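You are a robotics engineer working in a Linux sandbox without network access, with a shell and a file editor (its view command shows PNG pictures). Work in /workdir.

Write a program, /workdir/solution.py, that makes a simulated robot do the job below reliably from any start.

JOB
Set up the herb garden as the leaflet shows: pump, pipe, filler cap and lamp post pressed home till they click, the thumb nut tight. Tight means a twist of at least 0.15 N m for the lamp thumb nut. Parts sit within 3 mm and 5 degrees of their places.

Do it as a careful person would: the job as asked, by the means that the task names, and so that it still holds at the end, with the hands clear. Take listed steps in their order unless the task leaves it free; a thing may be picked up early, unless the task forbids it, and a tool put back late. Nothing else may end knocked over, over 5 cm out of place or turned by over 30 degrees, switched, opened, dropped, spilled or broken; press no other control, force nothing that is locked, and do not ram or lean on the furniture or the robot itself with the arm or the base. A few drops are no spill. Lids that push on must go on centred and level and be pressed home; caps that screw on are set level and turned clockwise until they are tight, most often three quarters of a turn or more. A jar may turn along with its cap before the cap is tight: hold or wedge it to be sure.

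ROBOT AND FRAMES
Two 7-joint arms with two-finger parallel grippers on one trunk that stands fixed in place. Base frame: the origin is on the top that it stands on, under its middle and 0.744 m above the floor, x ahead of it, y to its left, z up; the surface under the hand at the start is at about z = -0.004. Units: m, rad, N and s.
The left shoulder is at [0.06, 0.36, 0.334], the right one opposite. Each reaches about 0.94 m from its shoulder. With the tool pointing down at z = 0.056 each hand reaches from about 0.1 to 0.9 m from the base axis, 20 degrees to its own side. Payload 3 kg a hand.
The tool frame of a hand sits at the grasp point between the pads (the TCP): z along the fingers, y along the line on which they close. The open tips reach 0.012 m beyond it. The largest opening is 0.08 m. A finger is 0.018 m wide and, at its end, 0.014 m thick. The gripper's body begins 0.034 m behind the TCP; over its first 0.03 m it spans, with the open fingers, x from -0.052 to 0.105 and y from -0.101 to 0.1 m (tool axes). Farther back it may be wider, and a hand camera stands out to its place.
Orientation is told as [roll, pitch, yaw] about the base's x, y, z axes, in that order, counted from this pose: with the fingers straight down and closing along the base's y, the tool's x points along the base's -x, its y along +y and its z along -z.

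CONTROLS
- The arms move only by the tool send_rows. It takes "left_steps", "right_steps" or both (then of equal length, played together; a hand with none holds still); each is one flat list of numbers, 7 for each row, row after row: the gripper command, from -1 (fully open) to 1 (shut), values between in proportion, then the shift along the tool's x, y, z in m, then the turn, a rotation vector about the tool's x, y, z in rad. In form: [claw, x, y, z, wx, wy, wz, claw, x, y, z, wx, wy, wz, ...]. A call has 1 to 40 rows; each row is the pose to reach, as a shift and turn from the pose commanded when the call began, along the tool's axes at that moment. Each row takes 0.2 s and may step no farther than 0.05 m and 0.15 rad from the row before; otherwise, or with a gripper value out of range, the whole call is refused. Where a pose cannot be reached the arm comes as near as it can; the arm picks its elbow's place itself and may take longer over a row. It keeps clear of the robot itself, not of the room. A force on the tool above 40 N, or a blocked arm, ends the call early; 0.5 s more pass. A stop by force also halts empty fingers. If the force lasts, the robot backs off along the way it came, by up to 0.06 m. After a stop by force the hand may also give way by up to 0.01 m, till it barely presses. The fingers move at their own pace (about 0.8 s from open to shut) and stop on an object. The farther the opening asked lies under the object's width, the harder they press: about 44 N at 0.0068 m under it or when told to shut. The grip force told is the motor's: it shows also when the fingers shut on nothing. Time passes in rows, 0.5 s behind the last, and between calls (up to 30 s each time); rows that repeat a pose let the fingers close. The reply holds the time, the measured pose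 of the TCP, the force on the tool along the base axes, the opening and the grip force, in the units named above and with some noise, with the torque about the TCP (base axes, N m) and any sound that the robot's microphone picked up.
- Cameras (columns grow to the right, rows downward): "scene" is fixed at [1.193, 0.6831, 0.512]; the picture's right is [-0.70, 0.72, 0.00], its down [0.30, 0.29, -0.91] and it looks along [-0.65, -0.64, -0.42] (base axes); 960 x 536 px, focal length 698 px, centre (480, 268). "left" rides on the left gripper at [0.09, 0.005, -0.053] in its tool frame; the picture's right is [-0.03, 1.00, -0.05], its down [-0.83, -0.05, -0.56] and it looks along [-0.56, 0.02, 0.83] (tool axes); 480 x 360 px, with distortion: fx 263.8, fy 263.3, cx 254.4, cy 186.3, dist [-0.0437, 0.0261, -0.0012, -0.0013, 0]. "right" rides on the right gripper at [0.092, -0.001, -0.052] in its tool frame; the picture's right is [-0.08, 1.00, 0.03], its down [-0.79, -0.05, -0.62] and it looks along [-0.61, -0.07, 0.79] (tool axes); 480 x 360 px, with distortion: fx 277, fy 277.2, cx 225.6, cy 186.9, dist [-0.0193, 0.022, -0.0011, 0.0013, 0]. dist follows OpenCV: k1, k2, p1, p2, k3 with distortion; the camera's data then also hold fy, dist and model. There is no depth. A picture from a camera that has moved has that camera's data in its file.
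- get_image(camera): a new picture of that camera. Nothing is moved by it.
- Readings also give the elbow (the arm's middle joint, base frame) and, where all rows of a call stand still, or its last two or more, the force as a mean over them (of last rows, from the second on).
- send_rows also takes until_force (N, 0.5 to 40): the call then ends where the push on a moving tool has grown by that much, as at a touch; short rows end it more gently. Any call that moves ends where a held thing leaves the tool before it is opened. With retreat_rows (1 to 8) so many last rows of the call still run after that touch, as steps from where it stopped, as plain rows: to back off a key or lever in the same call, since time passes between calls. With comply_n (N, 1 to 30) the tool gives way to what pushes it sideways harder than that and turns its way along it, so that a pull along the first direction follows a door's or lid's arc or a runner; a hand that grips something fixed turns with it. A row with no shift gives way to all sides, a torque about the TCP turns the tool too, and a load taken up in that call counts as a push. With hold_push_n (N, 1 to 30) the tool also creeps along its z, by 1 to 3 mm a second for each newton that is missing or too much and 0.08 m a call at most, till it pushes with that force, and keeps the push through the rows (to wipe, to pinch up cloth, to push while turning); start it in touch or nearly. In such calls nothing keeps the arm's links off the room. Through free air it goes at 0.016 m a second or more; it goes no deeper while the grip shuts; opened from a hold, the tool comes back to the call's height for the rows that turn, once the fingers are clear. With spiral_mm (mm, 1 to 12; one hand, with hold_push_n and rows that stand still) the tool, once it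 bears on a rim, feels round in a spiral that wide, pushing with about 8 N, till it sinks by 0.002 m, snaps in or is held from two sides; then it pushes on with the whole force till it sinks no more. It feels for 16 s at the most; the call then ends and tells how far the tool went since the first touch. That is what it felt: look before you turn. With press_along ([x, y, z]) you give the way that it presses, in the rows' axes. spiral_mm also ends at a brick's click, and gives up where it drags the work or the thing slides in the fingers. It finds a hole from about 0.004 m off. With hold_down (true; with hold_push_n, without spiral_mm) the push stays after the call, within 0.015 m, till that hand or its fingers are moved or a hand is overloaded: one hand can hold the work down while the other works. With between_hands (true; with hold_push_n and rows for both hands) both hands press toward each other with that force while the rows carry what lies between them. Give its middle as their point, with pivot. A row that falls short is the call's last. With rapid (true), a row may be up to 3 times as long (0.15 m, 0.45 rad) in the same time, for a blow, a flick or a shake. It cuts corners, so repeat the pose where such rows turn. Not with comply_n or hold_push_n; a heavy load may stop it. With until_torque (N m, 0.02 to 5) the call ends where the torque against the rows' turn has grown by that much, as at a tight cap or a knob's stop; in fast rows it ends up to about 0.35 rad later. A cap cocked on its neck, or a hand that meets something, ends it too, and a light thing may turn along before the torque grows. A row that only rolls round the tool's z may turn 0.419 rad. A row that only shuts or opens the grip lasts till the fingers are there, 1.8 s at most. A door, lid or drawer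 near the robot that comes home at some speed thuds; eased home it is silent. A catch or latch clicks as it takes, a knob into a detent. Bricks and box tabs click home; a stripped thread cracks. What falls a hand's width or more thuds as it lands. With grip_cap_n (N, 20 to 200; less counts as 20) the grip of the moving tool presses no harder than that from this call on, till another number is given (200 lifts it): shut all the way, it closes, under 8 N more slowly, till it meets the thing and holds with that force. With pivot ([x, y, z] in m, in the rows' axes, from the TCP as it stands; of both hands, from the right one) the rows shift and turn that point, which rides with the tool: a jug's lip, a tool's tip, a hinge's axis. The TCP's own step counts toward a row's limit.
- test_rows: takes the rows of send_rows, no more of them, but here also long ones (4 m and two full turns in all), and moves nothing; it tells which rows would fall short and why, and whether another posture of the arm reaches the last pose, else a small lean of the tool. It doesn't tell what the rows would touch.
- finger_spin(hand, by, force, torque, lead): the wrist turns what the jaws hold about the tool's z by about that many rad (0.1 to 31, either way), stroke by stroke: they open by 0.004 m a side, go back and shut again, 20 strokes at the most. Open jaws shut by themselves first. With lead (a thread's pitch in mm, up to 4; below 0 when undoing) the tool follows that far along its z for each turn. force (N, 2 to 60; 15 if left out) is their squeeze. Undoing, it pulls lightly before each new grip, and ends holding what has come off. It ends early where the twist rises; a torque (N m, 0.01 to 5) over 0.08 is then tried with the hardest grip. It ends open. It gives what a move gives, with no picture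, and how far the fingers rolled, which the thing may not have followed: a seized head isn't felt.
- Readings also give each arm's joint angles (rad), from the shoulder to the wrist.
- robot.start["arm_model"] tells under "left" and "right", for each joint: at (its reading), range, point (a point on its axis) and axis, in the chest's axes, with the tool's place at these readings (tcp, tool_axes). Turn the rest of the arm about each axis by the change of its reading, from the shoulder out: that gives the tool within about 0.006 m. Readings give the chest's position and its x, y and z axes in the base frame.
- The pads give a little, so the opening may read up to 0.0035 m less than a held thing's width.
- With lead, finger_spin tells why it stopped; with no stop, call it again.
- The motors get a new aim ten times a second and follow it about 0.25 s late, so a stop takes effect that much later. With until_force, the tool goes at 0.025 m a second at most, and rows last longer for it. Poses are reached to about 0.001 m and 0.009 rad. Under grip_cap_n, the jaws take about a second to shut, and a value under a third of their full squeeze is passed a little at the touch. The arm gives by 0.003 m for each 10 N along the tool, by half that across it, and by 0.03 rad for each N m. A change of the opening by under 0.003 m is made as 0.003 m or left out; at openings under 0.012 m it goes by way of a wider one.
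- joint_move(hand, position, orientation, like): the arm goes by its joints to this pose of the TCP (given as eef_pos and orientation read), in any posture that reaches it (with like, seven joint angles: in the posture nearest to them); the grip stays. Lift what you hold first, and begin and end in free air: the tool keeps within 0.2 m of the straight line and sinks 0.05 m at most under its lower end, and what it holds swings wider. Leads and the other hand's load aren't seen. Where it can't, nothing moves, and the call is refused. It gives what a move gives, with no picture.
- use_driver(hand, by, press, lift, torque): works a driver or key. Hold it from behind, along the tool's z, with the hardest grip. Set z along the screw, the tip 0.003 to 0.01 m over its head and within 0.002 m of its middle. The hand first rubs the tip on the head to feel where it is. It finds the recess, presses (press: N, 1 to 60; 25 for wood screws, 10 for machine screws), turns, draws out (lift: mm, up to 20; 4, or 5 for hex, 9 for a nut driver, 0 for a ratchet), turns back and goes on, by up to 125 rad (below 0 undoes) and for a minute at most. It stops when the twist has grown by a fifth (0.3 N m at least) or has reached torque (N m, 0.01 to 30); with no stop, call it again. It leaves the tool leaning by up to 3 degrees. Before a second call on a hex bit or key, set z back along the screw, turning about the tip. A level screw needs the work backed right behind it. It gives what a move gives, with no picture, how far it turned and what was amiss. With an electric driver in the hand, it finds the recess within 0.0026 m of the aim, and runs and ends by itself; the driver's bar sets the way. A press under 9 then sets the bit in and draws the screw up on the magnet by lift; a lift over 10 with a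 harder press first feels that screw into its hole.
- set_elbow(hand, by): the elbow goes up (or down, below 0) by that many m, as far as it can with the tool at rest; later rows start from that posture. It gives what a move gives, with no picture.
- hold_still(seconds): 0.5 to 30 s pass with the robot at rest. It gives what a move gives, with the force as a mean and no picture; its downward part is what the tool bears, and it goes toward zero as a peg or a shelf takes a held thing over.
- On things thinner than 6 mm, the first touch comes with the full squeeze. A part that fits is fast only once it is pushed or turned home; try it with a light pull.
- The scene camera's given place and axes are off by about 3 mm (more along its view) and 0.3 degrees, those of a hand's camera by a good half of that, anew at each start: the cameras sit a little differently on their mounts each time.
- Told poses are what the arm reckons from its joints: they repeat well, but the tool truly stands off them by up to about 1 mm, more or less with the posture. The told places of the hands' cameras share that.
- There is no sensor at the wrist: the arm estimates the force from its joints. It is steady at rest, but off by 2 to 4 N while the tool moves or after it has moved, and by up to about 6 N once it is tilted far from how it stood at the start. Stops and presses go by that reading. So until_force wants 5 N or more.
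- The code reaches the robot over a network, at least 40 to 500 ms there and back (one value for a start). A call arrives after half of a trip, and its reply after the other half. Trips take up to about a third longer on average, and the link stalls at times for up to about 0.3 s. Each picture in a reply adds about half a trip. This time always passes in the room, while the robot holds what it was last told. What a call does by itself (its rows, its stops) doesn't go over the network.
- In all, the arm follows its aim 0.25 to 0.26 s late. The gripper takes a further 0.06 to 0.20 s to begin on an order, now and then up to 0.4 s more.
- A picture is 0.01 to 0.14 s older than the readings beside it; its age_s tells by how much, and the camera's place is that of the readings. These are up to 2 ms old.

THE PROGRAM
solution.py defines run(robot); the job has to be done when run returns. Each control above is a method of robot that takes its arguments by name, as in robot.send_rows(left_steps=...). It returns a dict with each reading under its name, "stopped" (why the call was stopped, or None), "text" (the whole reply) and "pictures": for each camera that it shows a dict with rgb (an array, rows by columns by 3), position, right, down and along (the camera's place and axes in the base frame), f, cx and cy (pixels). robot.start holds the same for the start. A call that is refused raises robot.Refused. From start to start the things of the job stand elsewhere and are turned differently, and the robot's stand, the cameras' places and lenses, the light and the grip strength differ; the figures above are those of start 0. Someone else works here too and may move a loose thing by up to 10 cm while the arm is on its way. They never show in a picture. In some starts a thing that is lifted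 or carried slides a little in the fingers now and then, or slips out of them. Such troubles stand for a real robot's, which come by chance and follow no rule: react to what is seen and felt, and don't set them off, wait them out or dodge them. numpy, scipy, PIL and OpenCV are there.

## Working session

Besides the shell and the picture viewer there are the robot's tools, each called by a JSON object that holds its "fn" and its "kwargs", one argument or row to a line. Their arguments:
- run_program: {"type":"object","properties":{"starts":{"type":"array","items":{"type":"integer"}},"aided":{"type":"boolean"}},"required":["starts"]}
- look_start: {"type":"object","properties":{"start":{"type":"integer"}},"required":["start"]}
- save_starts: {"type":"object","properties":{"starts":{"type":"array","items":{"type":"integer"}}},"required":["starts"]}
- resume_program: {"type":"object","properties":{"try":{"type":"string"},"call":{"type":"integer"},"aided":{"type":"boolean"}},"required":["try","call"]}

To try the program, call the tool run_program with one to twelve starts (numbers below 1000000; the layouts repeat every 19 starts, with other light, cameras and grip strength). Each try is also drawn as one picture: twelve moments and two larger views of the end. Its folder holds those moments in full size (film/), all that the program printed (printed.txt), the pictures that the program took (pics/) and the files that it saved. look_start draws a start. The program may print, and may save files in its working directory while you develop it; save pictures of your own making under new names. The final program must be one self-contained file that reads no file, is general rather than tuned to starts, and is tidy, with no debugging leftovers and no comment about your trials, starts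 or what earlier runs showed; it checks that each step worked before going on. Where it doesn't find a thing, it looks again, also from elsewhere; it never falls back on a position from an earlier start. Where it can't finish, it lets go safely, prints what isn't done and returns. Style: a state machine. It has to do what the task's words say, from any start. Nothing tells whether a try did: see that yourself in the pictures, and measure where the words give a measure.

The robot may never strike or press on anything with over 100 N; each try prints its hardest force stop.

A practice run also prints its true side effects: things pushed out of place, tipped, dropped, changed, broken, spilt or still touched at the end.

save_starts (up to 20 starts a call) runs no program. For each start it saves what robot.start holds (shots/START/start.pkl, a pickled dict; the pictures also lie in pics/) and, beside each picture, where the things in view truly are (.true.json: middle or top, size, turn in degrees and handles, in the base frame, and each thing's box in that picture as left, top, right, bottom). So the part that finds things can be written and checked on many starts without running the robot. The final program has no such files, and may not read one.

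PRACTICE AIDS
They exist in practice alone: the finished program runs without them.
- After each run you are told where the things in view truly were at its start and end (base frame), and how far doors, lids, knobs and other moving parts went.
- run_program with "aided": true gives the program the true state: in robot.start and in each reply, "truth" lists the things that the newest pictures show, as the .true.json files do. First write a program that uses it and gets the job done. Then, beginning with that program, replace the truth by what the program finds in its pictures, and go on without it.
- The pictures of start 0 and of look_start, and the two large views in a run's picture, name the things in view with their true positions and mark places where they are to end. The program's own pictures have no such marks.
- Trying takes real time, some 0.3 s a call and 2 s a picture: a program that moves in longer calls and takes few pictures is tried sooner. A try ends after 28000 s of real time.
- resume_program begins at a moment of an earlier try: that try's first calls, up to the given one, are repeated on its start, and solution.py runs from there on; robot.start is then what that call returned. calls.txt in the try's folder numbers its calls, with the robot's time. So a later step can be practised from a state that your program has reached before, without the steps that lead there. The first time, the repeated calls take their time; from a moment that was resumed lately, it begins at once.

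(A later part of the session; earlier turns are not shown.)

```bash
cd /workdir && cat src/c_vision.py
```

```text
# --------------------------------------------------------------------------
# Pictures and model fitting
# --------------------------------------------------------------------------

class View:
    """A picture with its camera, its colour gradients and the things that block it."""

    def __init__(self, picture):
        self.rgb = np.ascontiguousarray(picture["rgb"], np.uint8)
        self.pose = camera_pose(picture)
        self.focal = np.array([picture["f"], picture.get("fy", picture["f"])], float)
        self.centre = np.array([picture["cx"], picture["cy"]], float)
        self.dist = np.array(picture.get("dist", np.zeros(5)), float)
        self.tool, self.blockers = None, []
        self.white = np.ones(3, np.float32)
        self._colours = {}
        self.smooth = cv2.GaussianBlur(self.rgb.astype(np.float32), (0, 0), 0.7)
        self.gx = cv2.Scharr(self.smooth, cv2.CV_32F, 1, 0) / 32
        self.gy = cv2.Scharr(self.smooth, cv2.CV_32F, 0, 1) / 32

    def project(self, points):
        local = self.pose.into(points)
        depth = np.maximum(local[..., 2], 1e-3)
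        x, y = np.clip(local[..., 0] / depth, -2, 2), np.clip(local[..., 1] / depth, -2, 2)
        k1, k2, p1, p2, k3 = self.dist
        r2 = x * x + y * y
        radial = 1 + np.minimum(r2, 2) * (k1 + np.minimum(r2, 2) * (k2 + np.minimum(r2, 2) * k3))
        u = x * radial + 2 * p1 * x * y + p2 * (r2 + 2 * x * x)
        v = y * radial + p1 * (r2 + 2 * y * y) + 2 * p2 * x * y
        return np.stack([u, v], -1) * self.focal + self.centre

    def inside(self, pixels, border=3):
        rows, columns = self.rgb.shape[:2]
        return ((pixels >= border) & (pixels <= (columns - 1 - border, rows - 1 - border))).all(-1)

    def sees(self, points, owner=None, others=()):
        """Which points are in the picture and not behind something."""
        seen = self.inside(self.project(points))
        eye = self.pose.p
        for thing in ([owner] if owner else []) + self.blockers + list(others):
            if not seen.any():
                break
            bears_them = owner and (thing is owner or thing.kind in OPENINGS and not owner.shape.solids)
            seen[seen] = ~thing.hides(eye, points[seen], -0.3 if bears_them else 0.8)
        return seen

    def unblocked(self):
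        """A mask of the pixels that the hand and its load leave free."""
        mask = np.zeros(self.rgb.shape[:2], np.float32)
        mask[4:-4, 4:-4] = 1
        for blocker in self.blockers:
            for u, v in self.project(blocker.skin()):
                cv2.circle(mask, (int(u), int(v)), 11, 0, -1)
        return mask

    def edges_of(self, thing, others=()):
        """The thing's visible edge samples: model points, pixels and unit normals."""
        local, tangents = thing.shape.outline(thing.into(self.pose.p))
        seen = self.sees(thing.out(local), thing, others)
        local, tangents = local[seen], tangents[seen]
        pixels = self.project(thing.out(local))
        along = unit(self.project(thing.out(local + 0.1 * tangents)) - pixels)
        return local, pixels, np.c_[-along[:, 1], along[:, 0]]

    def edge_profile(self, pixels, normals, offsets):
        """Strength of the edges that run square to the normals, at offsets along them."""
        where = pixels[:, None] + offsets[None, :, None] * normals[:, None]
        gx, gy = sample(self.gx, where), sample(self.gy, where)
        nx, ny = normals[:, None, :1], normals[:, None, 1:]
        across = ((gx * nx + gy * ny) ** 2).mean(-1)
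        along = ((gy * nx - gx * ny) ** 2).mean(-1)
        return np.sqrt(across), ramp(across / (across + along + 1e-6), 0.75, 0.93)

    def match_edges(self, pixels, normals, reach):
        """The offset of the best edge along each normal, and the trust in it."""
        step = 0.5
        offsets = np.arange(-reach - step, reach + 1.1 * step, step)
        strength, aligned = self.edge_profile(pixels, normals, offsets)
        before, here, after = strength[:, :-2], strength[:, 1:-1], strength[:, 2:]
        merit = ((here >= before) & (here > after)) * aligned[:, 1:-1] * here / (here + 14.0)
        best = (merit * np.exp(-0.5 * (offsets[1:-1] / reach) ** 2)).argmax(1)
        at = np.arange(len(pixels)), best
        bend = np.minimum(before[at] - 2 * here[at] + after[at], -1e-6)
        fine = np.clip(0.5 * (before[at] - after[at]) / bend, -0.5, 0.5)
        return offsets[1:-1][best] + step * fine, merit[at] * (here[at] > 1.5)

    def contrast(self, pixels, normals):
        """How much the picture differs between the two sides of an edge."""
        one, other = sample(self.smooth, np.stack([pixels + 3 * normals, pixels - 3 * normals]))
        return np.abs(one - other).mean(-1)

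    def colour(self, name):
        """How well each pixel fits a named colour, from 0 to 1."""
        if name not in self._colours:
            raw = cv2.GaussianBlur(self.rgb, (0, 0), 1.0).astype(np.float32) / 255
            rgb = raw / self.white
            rgb += ramp(raw, 0.95, 0.99) * (rgb.max(-1, keepdims=True) - rgb)  # burnt-out channels
            hue, saturation, value = cv2.split(cv2.cvtColor(rgb, cv2.COLOR_RGB2HSV))
            (centre, spread), (s0, s1), (v0, v1) = COLOURS[name]
            fit = ramp(np.abs(wrap(hue - centre, 360)), spread + 12, spread)
            fit *= ramp(saturation, s0 - 0.1, s0) * ramp(saturation, s1 + 0.12, s1)
            fit *= ramp(value, v0 - 0.12, v0) * ramp(value, v1 + 0.12, v1)
            self._colours[name] = fit.astype(np.float32)
        return self._colours[name]


def camera_pose(picture):
    u, _, vt = np.linalg.svd(np.array([picture["right"], picture["down"], picture["along"]]).T)
    return Pose(picture["position"], u @ vt)


def sample(image, where):
    return cv2.remap(image, where.astype(np.float32), None, cv2.INTER_LINEAR,
                     borderMode=cv2.BORDER_REPLICATE)


def fit(thing, views, spread, reach=6 * MM, others=(), holder=None, coloured=False):
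    """Moves a thing till its edges lie on those in the views.

    spread: how far it may be off along and about the axes, and in size.
    holder: the tool that holds it, whose axes count then.
    """
    frame = holder or Pose(thing.pose.p if thing.fitted else thing.middle)
    stiffness = 1 / np.maximum(np.array(spread, float), 1e-7) ** 2
    state, moved = np.zeros(7), thing
    for stage in range(7):
        rows, gaps, trusts, widths = [], [], [], []
        for view in views:
            local, pixels, normals = view.edges_of(moved, others)
            if len(local) < 4:
                continue
            points = moved.out(local)
            width = max(2.0, reach * 0.62 ** stage * view.focal[0] / norm(points.mean(0) - view.pose.p))
            gap, trust = view.match_edges(pixels, normals, width)
            slope = np.stack([((view.project(points + 1e-5 * axis) - pixels) * normals).sum(1)
                              for axis in frame.R.T], 1) * 1e5
            arm = frame.into(points) - state[:3]
            stretch = (slope * ((points - moved.pose.p) @ frame.R)).sum(1)
            rows.append(np.c_[slope, np.cross(arm, slope), stretch])
            gaps.append(gap)
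            trusts.append(trust)
            widths.append(np.full(len(gap), width))
        if not rows:
            break
        rows, gaps, trusts, widths = map(np.concatenate, (rows, gaps, trusts, widths))
        step = np.zeros(7)
        for tightness in (1.5, 3, 4):
            weight = trusts / (1 + (tightness * (gaps - rows @ step) / widths) ** 2)
            step = np.linalg.solve(rows.T @ (rows * weight[:, None]) + np.diag(stiffness),
                                   rows.T @ (weight * gaps) - stiffness * state)
        state += step
        moved = thing.at(thing.pose.turned(rot(frame.R @ state[3:6]), frame.p)
                         .shifted(frame.R @ state[:3]))
        moved.size = thing.size * (1 + state[6])
    moved.score = evidence(moved, views, others, coloured)
    return moved


def best_fit(guesses, *how, **options):
    return max((fit(guess, *how, **options) for guess in guesses), key=lambda thing: thing.score)


def evidence(thing, views, others=(), coloured=True):
    """How well the views bear out a thing's edges and colours, from 0 to 1."""
    body, telling, colours = [np.zeros(6)], [np.full(4, 0.35)], []
    box = len(rests(thing.kind, thing.fallen)) > 1 and thing.shape.telling
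    for view in views:
        local, pixels, normals = view.edges_of(thing, others)
        if len(pixels):
            gap, trust = view.match_edges(pixels, normals, 2.0)
            tells = ((local > box[0]) & (local < box[1])).all(1) if box else np.zeros(len(local), bool)
            body.append((ramp(trust, 0.05, 0.35) * np.exp(-0.5 * (gap / 1.1) ** 2))[~tells])
            telling.append(ramp(view.contrast(pixels, normals), 4, 18)[tells])
        for name, local in thing.shape.spots * coloured:
            spots = thing.out(local)
            spots = spots[view.sees(spots, thing, others)]
            if len(spots):
                colours.append(sample(view.colour(name), view.project(spots)[None])[0])
    colour = np.concatenate(colours).mean() if colours else 1 - 0.5 * coloured
    share = 0.35 * bool(box)
    edge = (1 - share) * np.concatenate(body).mean() + share * np.concatenate(telling).mean()
    return float(edge * ramp(colour, 0.05, 0.7))


def resting(thing, rest, x, y, ground, yaw=0.0):
    """A thing on the ground with its middle over x, y."""
    thing = thing.at(Pose(R=rot(EZ * yaw) @ rest))
    return thing.at(thing.pose.shifted((x, y, ground) - np.r_[thing.middle[:2], thing.foot]))


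class Plan:
    """The views merged into maps of level slices, in which resting parts are searched."""

    CELL = 1.5 * MM
    SLICE = 4 * MM

    def __init__(self, views, low, high):
        self.views, self.low = views, np.array(low, float)
        self.cells = tuple(8 * fft.next_fast_len(int(n / 8) + 1)
                           for n in (np.array(high) - self.low) / self.CELL)
        self._spectra = {}
        self._masks = [view.unblocked() for view in views]

    def _slice(self, feature, level):
        """The mean over the views of a colour's fit, or of the edges' doubled direction."""
        nx, ny = self.cells
        xs, ys = (self.low[i] + (np.arange(-1, n // 8 + 1) * 8 + 3.5) * self.CELL
                  for i, n in enumerate(self.cells))
        grid = np.stack(np.meshgrid(xs, ys, [level * self.SLICE], indexing="ij"), -1)[:, :, 0]
        total, count = np.zeros((nx, ny), np.complex64), np.full((nx, ny), 0.4, np.float32)
        for view, mask in zip(self.views, self._masks):
            where = cv2.resize(view.project(grid).astype(np.float32), None, fx=8, fy=8)[8:-8, 8:-8]
            valid = sample(mask, where)
            j, i, w, h = cv2.boundingRect((valid > 0).astype(np.uint8))
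            if min(w, h) < 4:
                continue
            window = np.s_[i:i + h, j:j + w]
            if feature == "edge":
                image = cv2.GaussianBlur(sample(view.rgb, where[window]).astype(np.float32), (0, 0), 1.0)
                gx, gy = cv2.Scharr(image, -1, 0, 1) / 32, cv2.Scharr(image, -1, 1, 0) / 32
                mean = np.full((1, 3), 1 / 3, np.float32)
                xx, yy, xy = (cv2.transform(a, mean) for a in (gx * gx, gy * gy, gx * gy))
                value = (xx - yy + 2j * xy) / (xx + yy + 25)
            else:
                value = sample(view.colour(feature), where[window])
            total[window] += value * valid[window]
            count[window] += valid[window]
        return total / count

    def _spectrum(self, feature, level, stride):
        key = feature, level, stride
        if key not in self._spectra:
            nx, ny = self.cells
            field = self._slice(feature, level).reshape(nx // stride, stride, ny // stride, stride)
            self._spectra[key] = fft.fft2(field.mean((1, 3)))
        return self._spectra[key]

    def _response(self, marks, turn, stride):
        """The mean of the maps under weighted marks, for every place of the turned pattern."""
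        shape = tuple(n // stride for n in self.cells)
        total, count = 0, 0
        for feature, points, weights in marks:
            cells = np.round((points @ turn.T)[:, :2] / (self.CELL * stride)).astype(int) % shape
            levels = np.round(points[:, 2] / self.SLICE).astype(int)
            for level in np.unique(levels):
                here = levels == level
                if here.mean() < 0.15:
                    continue
                pattern = np.zeros(shape, np.complex64)
                np.add.at(pattern, tuple(cells[here].T), weights[here])
                total = total + self._spectrum(feature, level, stride) * fft.fft2(pattern).conj()
                count += here.sum()
        return np.maximum(fft.ifft2(total).real / count, 0) if count else np.ones(shape)

    def search(self, model, wanted):
        """The likeliest places of a part that rests as its model does at the origin."""
        eye = model.into([0, 0, 0.45])
        local, tangents = model.shape.outline(eye)
        tangents = tangents @ model.pose.R.T
        keep = ~model.shape.hides(eye, local, -0.1) & (np.abs(tangents[:, 2]) < 0.6)
        points, tangents = model.out(local[keep]), tangents[keep]
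        normals = -np.exp(2j * np.arctan2(tangents[:, 1], tangents[:, 0]))
        spots = [(name, model.out(p[~model.shape.hides(eye, p, -0.1)])) for name, p in model.shape.spots]
        spots = [(name, p, np.ones(len(p))) for name, p in spots if len(p)]
        radius = np.hypot(points[:, 0], points[:, 1]).max()
        stride = 2 if radius > 0.06 else 1
        period = SYMMETRY.get(model.kind, 0) if abs(model.pose.R[2, 2]) > 0.9 else 2 * math.pi
        steps = max(1, int(period * radius / (3.5 * MM * stride)))
        best, best_yaw = 0, 0
        for yaw in np.arange(steps) * period / steps:
            turn = rot(EZ * yaw)
            score = self._response([("edge", points, normals * np.exp(2j * yaw))], turn, stride)
            score *= self._response(spots, turn, stride) ** 2
            best_yaw = np.where(score > best, yaw, best_yaw)
            best = np.maximum(score, best)
        self._spectra = {key: value for key, value in self._spectra.items() if key[0] == "edge"}
        best = np.ascontiguousarray(best, np.float32)
        found = []
        for _ in range(wanted):
            i, j = np.unravel_index(best.argmax(), best.shape)
            x, y = self.low + (np.array([i, j]) * stride + (stride - 1) / 2) * self.CELL
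            thing = model.at(Pose((x, y, 0), rot(EZ * best_yaw[i, j])) @ model.pose)
            thing.score = float(best[i, j])
            found.append(thing)
            cv2.circle(best, (int(j), int(i)), 8, 0, -1)
        return found
```

```bash
cd /workdir && cat src/d_bench.py src/e_arm.py
```

```text
# --------------------------------------------------------------------------
# The bench: where everything is
# --------------------------------------------------------------------------

KIT = {"tank": 1, "leaflet": 1, "deck": 1, "lamp": 1, "post": 1, "pump": 1, "pipe": 1,
       "pot": 4, "plug": 4, "dome": 4, "cap": 1, "gauge": 1, "nut": 1, "stand": 1}
WORK_AREA = (0.12, -0.72), (0.92, 0.70)
TRAY_FLOOR, TRAY_RIM = 4 * MM, 10 * MM
PERCHES = (10, 25, 45, LEDGE + DECK_THICK)  # other heights at which a fallen part is looked for (mm)


def believed(kind, score):
    """Long edges can match by chance. The glossy pipe has weak ones, but a colour of its own."""
    return score > {"tank": 0.48, "deck": 0.45, "pipe": 0.22}.get(kind, 0.36)


def overlap(a, b):
    """Whether two things claim the same room."""
    if {a.kind, b.kind} == {"gauge", "stand"}:
        return False
    for one, other in ((a, b), (b, a)):
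        core = 0.7 * one.skin()[::len(one.shape.skin) // 40 + 1] + 0.3 * one.middle
        local = other.into(core)
        inside = [(local @ normals.T < offsets + 2).all(1) for normals, offsets in other.shape.solids]
        if np.any(inside, 0).mean() > 0.2:
            return True
    return False


def find_tank_and_deck(plan):
    """The deck tells the kit's size, and the tank the table's height."""
    def best(kind, sizes, spread):
        guesses = [thing for size in sizes for ground in (-0.014, -0.004, 0.006)
                   for thing in plan.search(Thing(kind, Pose(EZ * ground), size), 1)]
        guesses.sort(key=lambda thing: -thing.score)
        return best_fit(guesses[:4], plan.views, [.01, .01, .01, 0, 0, .1, spread], coloured=True)

    deck = best("deck", (0.91, 0.955, 1.0, 1.045, 1.09), 0.03)
    tank = best("tank", [deck.size], 0)
    if min(deck.score, tank.score) < 0.5:
        raise Trouble("the tank and the deck are not to be seen")
    return tank, deck


class Bench:
    """The kit's size, the table's height, the trays and all things found so far."""

    def __init__(self):
        self.size, self.table = None, None
        self.things = []
        self.rims, self.tray_spots = np.zeros((0, 3)), np.zeros((0, 2))

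    def all(self, kind, fitted=None):
        return [t for t in self.things if t.kind == kind and fitted in (None, t.fitted)]

    @property
    def tank(self):
        return self.all("tank")[0]

    def missing(self):
        return collections.Counter(KIT) - collections.Counter(thing.kind for thing in self.besides(None))

    def besides(self, thing):
        return [t for t in self.things if t is not thing and not t.doubted]

    def set_up(self, tank, deck):
        self.size, self.table = deck.size, tank.pose.p[2]
        self.things = [tank, deck]
        self.note_openings(tank)

    def note_openings(self, thing):
        for kind, place in OPENINGS.get(thing.kind, ()):
            self.things.append(Thing(kind, Pose(thing.out(place), thing.pose.R), thing.size))
            self.things[-1].fitted = True

    def settle(self, thing, views, others, height=2 * MM):
        """Fits a thing that rests somewhere; one that lies may also slope."""
        lean = (0.05 if thing.fallen else 0.02) * (thing.pose.tilt > 0.02)
        reach = 15 * MM if thing.kind == "leaflet" else 5 * MM
        return fit(thing, views, [.01, .01, height, lean, lean, .1, 0], reach, others, coloured=True)

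    def likeliest_rest(self, thing, views, others):
        """Tries the other ways, heights and slopes in which a thing could rest on the same spot."""
        def merit(guess):
            on_narrow_side = guess.kind in SYMMETRY and abs(guess.pose.R[2, 0]) > 0.7
            afloat = guess.fallen and ramp(np.abs(self.table + floors - guess.foot).min(), 1 * MM, 4 * MM)
            return guess.score - 0.05 * on_narrow_side - 0.1 * afloat

        def best(guesses, margin=0.03):
            rival = max((self.settle(guess, views, others) for guess in guesses), key=merit)
            return rival if merit(rival) > merit(thing) + margin else thing

        ways = rests(thing.kind, thing.fallen)
        floors = np.array([0, TRAY_FLOOR, (LEDGE + DECK_THICK) * self.size * MM])
        if len(ways) > 1:
            x, y = thing.middle[:2]
            level = thing.pose.R[:, 0 if abs(thing.pose.R[2, 2]) > 0.7 else 2]
            yaws = math.atan2(level[1], level[0]) + np.arange(4) * math.pi / 2
            thing = best(resting(thing, rest, x, y, thing.foot, yaw) for rest in ways
                         for yaw in yaws[:4 if thing.kind in SYMMETRY or abs(rest[2, 2]) < 0.9 else 1])
        for slope in (0.4, 0.2, 0.1) * thing.fallen:
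            sloped = [thing.at(thing.pose.turned(rot(axis * slope), thing.middle)) for axis in circle(6)]
            thing = best(sloped, 0.12 * thing.score)
        if thing.score < 0.6:
            thing = best(thing.at(thing.pose.shifted(EZ * (self.table + level - thing.foot)))
                         for level in (0, TRAY_FLOOR, TRAY_RIM))
        return thing

    def doubt(self, views):
        """Marks the loose things that these views should show but do not."""
        for thing in self.things:
            if thing.fitted or thing.kind == "leaflet":
                continue
            others = self.besides(thing)
            probe = thing.skin()[::len(thing.shape.skin) // 30 + 1]
            showing = [view for view in views if norm(view.pose.p - thing.middle) < 0.45
                       and view.sees(probe, None, others).mean() > 0.7]
            if showing:
                credit = 1 if thing.kind in SYMMETRY else 1.4  # a round thing hardly matches by chance
                thing.doubted = not (believed(thing.kind, evidence(thing, showing, others))
                                     or believed(thing.kind, credit * self.settle(thing, showing, others).score))

    def search(self, plan, wanted, fallen=False):
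        """Looks for so many things of each kind."""
        known, finds = self.besides(None), []
        for kind in wanted:
            model = Thing(kind, Pose(), 1.0 if kind == "leaflet" else self.size,
                          fallen=fallen and kind in {**RESTS, **FALLS})
            grounds = [self.table + (0 if kind in ("leaflet", "tank") else TRAY_FLOOR / 2)]
            if model.fallen:
                grounds += [self.table + height * self.size * MM for height in PERCHES]
            for rest, ground in itertools.product(rests(kind, fallen), grounds):
                for guess in plan.search(resting(model, rest, 0, 0, ground), KIT[kind] + 2):
                    if guess.score > 0.05 and not any(overlap(guess, thing) for thing in known):
                        finds.append(self.settle(guess, plan.views, known))
        for find in sorted(finds, key=lambda thing: -thing.score):
            known = self.besides(None)
            if not wanted[find.kind] or find.score < 0.12 or any(overlap(find, thing) for thing in known):
                continue
            find = self.likeliest_rest(find, plan.views, known)
            if believed(find.kind, find.score):
                wanted[find.kind] -= 1
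                self.note(find)

    def note(self, find):
        """A find takes the place of the nearest doubted thing of its kind."""
        stale = [thing for thing in self.all(find.kind) if thing.doubted]
        if stale:
            thing = min(stale, key=lambda t: norm(t.middle - find.middle))
            self.move(thing, find.pose)
            thing.fallen |= find.fallen
        else:
            self.things.append(find)

    def move(self, thing, pose):
        """Notes a thing's new pose; the tank carries the fitted parts along."""
        change = pose @ thing.pose.inv()
        for rider in self.things:
            if rider.fitted and thing.kind == "tank":
                rider.pose = change @ rider.pose
        thing.pose, thing.doubted = pose, False

    def trace_trays(self, views):
        """Finds the trays where grey meets the table's warm colour. Their rims run on behind the parts."""
        loose = [thing for thing in self.things if thing.kind not in ("tank", "leaflet") and not thing.fitted]
        floors = self.table + TRAY_FLOOR, self.all("deck")[0].foot, np.median([thing.foot for thing in loose])
        self.table = np.median(floors) - TRAY_FLOOR
        cell = 2 * MM
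        xs, ys = (np.arange(low, high, cell) for low, high in zip(*WORK_AREA))
        grid = np.stack(np.meshgrid(xs, ys, [self.table + TRAY_RIM], indexing="ij"), -1)[:, :, 0]
        votes = np.zeros(grid.shape[:2], np.float32)
        for view in views:
            red, _, blue = cv2.split(view.rgb.astype(np.float32) / view.white)
            vote = 1 - 2 * ramp((red - blue) / (red + blue + 20), 0.03, 0.13)
            for thing in self.things:
                hull = cv2.convexHull(view.project(thing.skin()).astype(np.int32))
                cv2.fillConvexPoly(vote, hull, 0)
                cv2.polylines(vote, [hull], True, 0, 7)
            votes += sample(vote * view.unblocked(), view.project(grid))
        grey, wood = (cv2.morphologyEx((sign * votes > 0.5).astype(np.uint8), cv2.MORPH_OPEN, np.ones((2, 2)))
                      for sign in (1, -1))
        to_wood, to_edge = (cell * cv2.distanceTransform(mask, cv2.DIST_L2, 3) for mask in (1 - wood, grey))
        covered, outlines = grey.copy(), np.zeros_like(grey)
        for thing in loose:
            footprint = ((thing.skin()[:, :2] - WORK_AREA[0]) / cell)[:, ::-1].astype(np.int32)
            cv2.polylines(covered, [cv2.convexHull(footprint)], True, 1, 12)
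        count, labels = cv2.connectedComponents(covered * (1 - wood), connectivity=4)
        for label in range(1, count):
            cells = np.argwhere((labels == label) & (grey > 0))[:, ::-1].astype(np.int32)
            if len(cells) * cell ** 2 > 0.002:
                centre, sides, angle = cv2.minAreaRect(cells)
                corners = cv2.boxPoints((centre, np.subtract(sides, 2).tolist(), angle))
                cv2.polylines(outlines, [corners.round().astype(np.int32)], True, 1, 2)
        self.rims = grid[np.where(np.abs(votes) > 0.5, (grey > 0) & (to_wood < 7 * MM), outlines > 0)]
        central = np.abs(grid[..., :2] - (0.53, 0)) < (0.2, 0.5)
        inner = ((to_wood > 35 * MM) & (to_edge > 4 * MM) & central.all(-1))[::6, ::6]
        self.tray_spots = grid[::6, ::6][inner][:, :2]

    def free_spots(self, nearest):
        """The roomiest spots on the trays, given a search tree of the obstacles."""
        chosen = []
        for spot in self.tray_spots[np.argsort(-nearest.query(self.tray_spots)[0])]:
            if len(chosen) < 16 and all(norm(spot - other) > 0.04 for other in chosen):
                chosen.append(spot)
        return chosen

    def obstacles(self, *without):
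        """The highest points of everything on the bench, a few mm apart."""
        points = np.vstack([t.skin() for t in self.things if t not in without] + [self.rims])
        points = points[np.argsort(-points[:, 2])]
        _, highest = np.unique(np.round(points[:, :2] / (3 * MM)) @ (1, 1e4), return_index=True)
        return points[highest]


# --------------------------------------------------------------------------
# One arm
# --------------------------------------------------------------------------

WIDE_OPEN = 0.08
TIPS = 12 * MM
AMPLE = 30 * MM
UPPER_ARM, FOREARM, WRIST_OFFSET, WRIST_TO_TOOL = 0.3266, 0.3928, 0.088, 0.21


def room(tool, opening, points, load=None, closing=False):
    """How far each piece of the hand, its load or the way of its closing fingers stays from the points."""
    half = opening / MM / 2
    inner = 0 if closing else half
    boxes = list(HAND_BOXES)
    for thick, end in ((15, TIPS / MM), (22, -6), (27, -15)):
        boxes += [((-10, inner, -36), (10, half + thick, end)), ((-10, -half - thick, -36), (10, -inner, end))]
    boxes = np.array(boxes) * MM
    if load:
        boxes = np.vstack([boxes, [[load.skin().min(0), load.skin().max(0)]]])
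    local = tool.into(points[np.abs(points[:, :2] - tool.p[:2]).max(1) < 0.24]).astype(np.float32)
    gaps = np.full(len(boxes), AMPLE)
    for index, (low, high) in enumerate(boxes):
        near = local[local[:, 2] < high[2] + AMPLE]
        gap = np.maximum(np.maximum(low - near, near - high), 0)
        if not load and high[2] == TIPS:
            gap[:, 2] *= 3  # the tips feel their way down, so they need less room below
        gaps[index] = math.sqrt((gap ** 2).sum(1).min(initial=AMPLE ** 2))
    return gaps


def eased(steps):
    """Shares of a way of so many full steps, with a gentle start and end."""
    count = int(steps) + 3
    speeds = np.minimum(np.minimum(np.arange(1, count + 1), np.arange(count, 0, -1)), 3)
    return np.cumsum(speeds) / speeds.sum()


class Arm:
    """Moves, grips and looks with one hand. Its load is a thing placed in the tool frame."""

    def __init__(self, robot, side):
        self.robot, self.side = robot, side
        self.sign = 1 if side == "left" else -1
        self.shoulder = np.array([0.06, 0.36 * self.sign, 0.334])
        self.home = Pose((0.44, 0.58 * self.sign, 0.31), downward(0))
        self.claw, self.load = -1.0, None
        self.snaps, self.clicks = 0, 0  # catches heard to take, and those less the ones heard to pop
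        self.read(robot.start)
        self.aim, self.aim_trust, self.easy_joints = self.pose, 1, self.joints
        self.mount = self.pose.inv() @ camera_pose(robot.start["pictures"][side])
        self.true_mount, self.white = self.mount, np.ones(3, np.float32)

    def read(self, reply):
        key = self.side + "_"
        axes = Rotation.from_euler("xyz", reply[key + "orientation"]).as_matrix() @ FINGERS_DOWN
        self.pose = Pose(reply[key + "eef_pos"], axes)
        self.width, self.squeeze = reply[key + "gripper_width"], reply[key + "grip_force"]
        self.joints, self.elbow = reply[key + "joint angles"], reply[key + "elbow"]
        heard = str(reply.get("heard"))
        self.snaps += heard.count("snap")
        self.clicks += heard.count("snap") - heard.count("pop")
        return reply

    # Seeing

    def picture(self):
        return self.robot.get_image(camera=self.side)["pictures"][self.side]

    def view(self, picture):
        view = View(picture)
        tool = view.pose @ self.mount.inv()
        view.pose, view.white = tool @ self.true_mount, self.white
        view.tool = tool
        view.blockers = [Thing("fingers", tool, 1, fingers_shape(self.width))]
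        if self.load:
            view.blockers.append(self.load.at(tool @ self.load.pose))
        return view

    def look(self):
        return self.view(self.picture())

    def calibrate(self, pictures):
        """Finds the camera's true place and its white from the open fingers in the pictures."""
        view = View({**pictures[0], "rgb": np.mean([picture["rgb"] for picture in pictures], 0)})
        view.pose = self.mount
        shape, fits = fingers_shape(WIDE_OPEN), []
        shape.solids = []
        for offset in sorted(itertools.product(np.linspace(-5, 5, 5) * MM, repeat=3), key=norm):
            fits.append(fit(Thing("fingers", Pose(offset), 1, shape), [view], [.003] * 3 + [0] * 4, 3 * MM))
            if len(fits) >= 7 and max(f.score for f in fits) > 0.72:
                break
        fingers = max(fits, key=lambda f: f.score)
        if fingers.score > 0.55:
            spots = fingers.out(np.vstack([points for _, points in shape.spots]))
            white = np.median(sample(view.rgb.astype(np.float32), view.project(spots)[None])[0], 0)
            self.true_mount, self.white = self.mount.shifted(-fingers.pose.p), white / white.mean()

    def calibrate_tilt(self, tank, pictures):
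        """Tilts the camera about the fingers till two pictures from opposite sides agree on the tank."""
        views = [self.view(picture) for picture in pictures]
        first, second = (fit(tank, [view], [.003, .003, 0, 0, 0, .02, 0], 3 * MM) for view in views)
        error = (first.pose.p - second.pose.p) / 2 @ views[0].tool.R
        if min(first.score, second.score) > 0.6 and norm(error) < 3.5 * MM:
            rim = views[0].tool.into(tank.out(EZ * RIM))
            self.true_mount = self.true_mount.turned(between(rim + error, rim), np.zeros(3))

    # Reach

    def polar(self, tool):
        """Bearing, radius, height, lean (two numbers) and the wrist's twist from its middle."""
        x, y, _ = tool.p - self.shoulder
        bearing = math.atan2(y, x)
        axes = rot(-EZ * bearing) @ tool.R
        lean = between(-EZ, axes[:, 2])
        twist = wrap(Pose(R=lean.T @ axes).yaw + self.sign * math.pi / 4)
        return np.r_[bearing, math.hypot(x, y), tool.p[2], rotvec(lean)[:2], twist]

    def from_polar(self, polar):
        bearing, radius, height, lean_x, lean_y, twist = polar
        turn = rot(EZ * bearing)
        place = self.shoulder * (1, 1, 0) + turn @ (radius, 0, height)
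        return Pose(place, turn @ rot((lean_x, lean_y, 0)) @ downward(twist - self.sign * math.pi / 4))

    def forearm(self, tool):
        """The forearm with the elbow up: z from the wrist to the elbow, y to the side where it bulges."""
        flange, along = tool.back(WRIST_TO_TOOL).p, tool.R[:, 2]
        hinge = unit(np.cross(along, (flange - self.shoulder) * (1, 1, 0)))
        wrist = flange - WRIST_OFFSET * np.cross(hinge, along)
        stretch, inward = norm(self.shoulder - wrist), unit(self.shoulder - wrist)
        rise = math.acos(min((FOREARM ** 2 + stretch ** 2 - UPPER_ARM ** 2) / (2 * FOREARM * stretch), 1))
        side = unit(np.cross(EZ, inward))
        upward = rot(-side * rise) @ inward
        return Pose(wrist, np.c_[np.cross(side, upward), side, upward])

    def forearm_room(self, tool, points):
        forearm = self.forearm(tool)
        x, y, z = forearm.into(points[points[:, 2] > forearm.p[2] - 0.1]).T
        radial, sideways = np.hypot(x, np.minimum(z, 0)) - 0.065, np.maximum(y - 0.135, -0.065 - y)
        return np.hypot(np.maximum(radial, 0), np.maximum(sideways, 0)).min(initial=AMPLE)

    def strain(self, tool, obstacles):
        """The cost of a pose that is near the arm's limits, near the other arm or tight for the forearm."""
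        stretch, twist = norm(self.forearm(tool).p - self.shoulder), abs(self.polar(tool)[5])
        across, gap = -self.sign * tool.p[1], self.forearm_room(tool, obstacles)
        if not 0.16 < stretch < 0.712 or twist > 2.8 or across > 0.32 or gap < 5 * MM:
            return math.inf
        return (6 * ramp(stretch, 0.24, 0.16) ** 2 + 4 * ramp(stretch, 0.66, 0.712) ** 2
                + 3 * ramp(twist, 2.3, 2.8) ** 2 + 0.1 * twist + 2 * max(stretch - 0.4, 0)
                + 10 * ramp(across, 0.12, 0.32) + 10 * ramp(gap, AMPLE, 0))

    def reaches(self, *poses):
        start, end = self.polar(self.aim), self.polar(poses[0])
        way = [self.from_polar(start + share * (end - start)) for share in np.linspace(0.2, 1, 5)]
        reply = self.robot.test_rows(**self.rows(way + list(poses[1:])))
        return "every row is in reach" in reply["text"]

    # Moving

    def rows(self, poses):
        numbers, turn = [], np.zeros(3)
        for pose in poses:
            step = self.aim.inv() @ pose
            short = rotvec(step.R)
            turn = min((short, short - 2 * math.pi * unit(short)), key=lambda way: norm(way - turn))
            numbers += [float(number) for number in (self.claw, *step.p, *turn)]
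        return {self.side + "_steps": numbers}

    def send(self, poses, **options):
        """Plays rows and keeps track of the commanded pose, from which the next ones count."""
        reply = self.read(self.robot.send_rows(**self.rows(poses), **options))
        if reply["stopped"] or "hold_push_n" in options or norm(poses[-1].p - self.pose.p) > 3 * MM:
            self.aim, self.aim_trust = self.pose, 0
        elif poses[-1] is not self.aim:
            self.aim_trust = min(self.aim_trust + 1, 4)
            self.aim = poses[-1].towards(self.pose, 0 if "until_force" in options else 1 / self.aim_trust)
        if self.load and (self.width < 3 * MM or self.squeeze < 0.5):
            kind, self.load = self.load.kind, None
            raise Trouble(f"the {kind} has slipped out")
        return reply

    def follow(self, poses):
        """Moves through free air."""
        for first in range(0, len(poses), 40):
            part = poses[first:first + 40]
            stopped = self.send(part, rapid=True)["stopped"]
            if stopped or norm(self.pose.p - part[-1].p) > 0.012:
                raise Trouble(f"the {self.side} hand fell short: {stopped or 'out of reach'}")

    def move(self, goal):
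        """Goes straight to a pose."""
        steps = max(norm(goal.p - self.aim.p) / 0.04, self.aim.angle_to(goal) / 0.15)
        self.follow([self.aim.towards(goal, share) for share in eased(steps)])

    def rise(self, height):
        self.move(self.aim.shifted(EZ * height))

    def draw_back(self):
        """Leaves the work, toward the shoulder if the arm is too stretched for the straight way."""
        try:
            self.move(self.aim.shifted(EZ * 0.07) if self.load else self.aim.back(0.07))
        except Trouble:
            self.move(self.aim.shifted(0.04 * EZ + 0.04 * unit(self.shoulder - self.aim.p)))

    def travel(self, goal, obstacles):
        """Goes up, across at a height that is clear of the obstacles, and down to a pose."""
        self.lift_elbow()
        start, end = self.polar(self.aim), self.polar(goal)
        up, over = start.copy(), end.copy()
        for height in max(start[2], end[2]) + np.arange(0, 0.4, 0.015):
            up[2] = over[2] = height
            way = map(self.from_polar, np.linspace(up, over, 2 * int(self.length(up, over)) + 2))
            if all(min(*room(tool, self.width, obstacles, self.load), self.forearm_room(tool, obstacles)) > 0.02
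                   for tool in way):
                break
        legs = [(a, b) for a, b in ((start, up), (up, over), (over, end)) if self.length(a, b) > 0.01]
        self.follow([self.from_polar(a + share * (b - a)) for a, b in legs
                     for share in eased(self.length(a, b))] or [goal])

    def lift_elbow(self):
        """Undoes a sagging or wound-up posture."""
        if max(map(abs, self.joints[:3])) > 2.3 and self.pose.p[2] > 0.3:
            self.joint_move(self.home.shifted(EZ * 0.12), self.easy_joints)
        highest = self.forearm(self.pose).out(EZ * FOREARM)[2]
        sag = float(highest - self.elbow[2])
        if sag > 0.03 and self.pose.R[2, 2] < -0.95:
            self.read(self.robot.set_elbow(hand=self.side, by=sag))
            self.aim_trust = 0

    def length(self, a, b):
        """The rows that it takes from one polar pose to another."""
        change = b - a
        way = norm((change[0] * max(a[1], b[1]), change[1], change[2]))
        turn = norm((change[3], change[4], change[0] + change[5]))
        return max(way / 0.08, turn / 0.3) * (1.4 if self.load else 1)

    def feel(self, goal, step=4 * MM, force=6):
        """Goes straight toward a pose and tells whether it touched something on the way."""
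        count = min(int(norm(goal.p - self.aim.p) / step) + 1, 40)
        way = [self.aim.towards(goal, (row + 1) / count) for row in range(count)]
        stopped = self.send(way, until_force=force)["stopped"]
        if stopped and "force" not in stopped:
            raise Trouble(f"the {self.side} hand was stopped: {stopped}")
        return bool(stopped)

    def press(self, force):
        """Pushes straight down with a force, and eases off again."""
        self.feel(self.pose.shifted(-EZ * (force / 2 + 10) * MM), 1 * MM, force)

    def bear_down(self, force):
        """Keeps pushing down with a force, feeling round a little, till it sinks no more."""
        down = [float(number) for number in -self.pose.R[2]]
        self.send([self.aim] * 5, hold_push_n=force, spiral_mm=1, press_along=down)
        self.relax()

    def relax(self):
        """Makes the measured pose the commanded one."""
        self.joint_move(self.pose, self.joints)

    def joint_move(self, goal, like):
        turn = Rotation.from_matrix(goal.R @ FINGERS_DOWN).as_euler("xyz")
        try:
            self.read(self.robot.joint_move(hand=self.side, position=goal.p.tolist(), orientation=turn.tolist(),
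                                            like=like))
            self.aim, self.aim_trust = goal, 4
        except self.robot.Refused:
            self.aim, self.aim_trust = self.pose, 0

    # Gripping

    def set_opening(self, opening):
        """Takes effect with the next move."""
        self.claw = 1 - 2 * min(opening, WIDE_OPEN) / WIDE_OPEN

    def shut(self, force, opening=0.0):
        self.set_opening(opening)
        self.send([self.aim] * 2, grip_cap_n=force)

    def screw(self, angle, torque):
        """Turns what is between the fingers. Tells how far, and whether the torque was reached."""
        self.load = None
        reply = self.read(self.robot.finger_spin(hand=self.side, by=float(angle), torque=torque,
                                                 lead=math.copysign(THREAD_PITCH, angle)))
        self.set_opening(self.width)
        self.relax()
        return math.copysign(reply["fingers rolled"], angle), "torque asked" in (reply["stopped"] or "")

    def let_go(self, extra=9 * MM):
        self.set_opening(self.width + extra)
        self.load = None
        self.send([self.aim] * 2)
```

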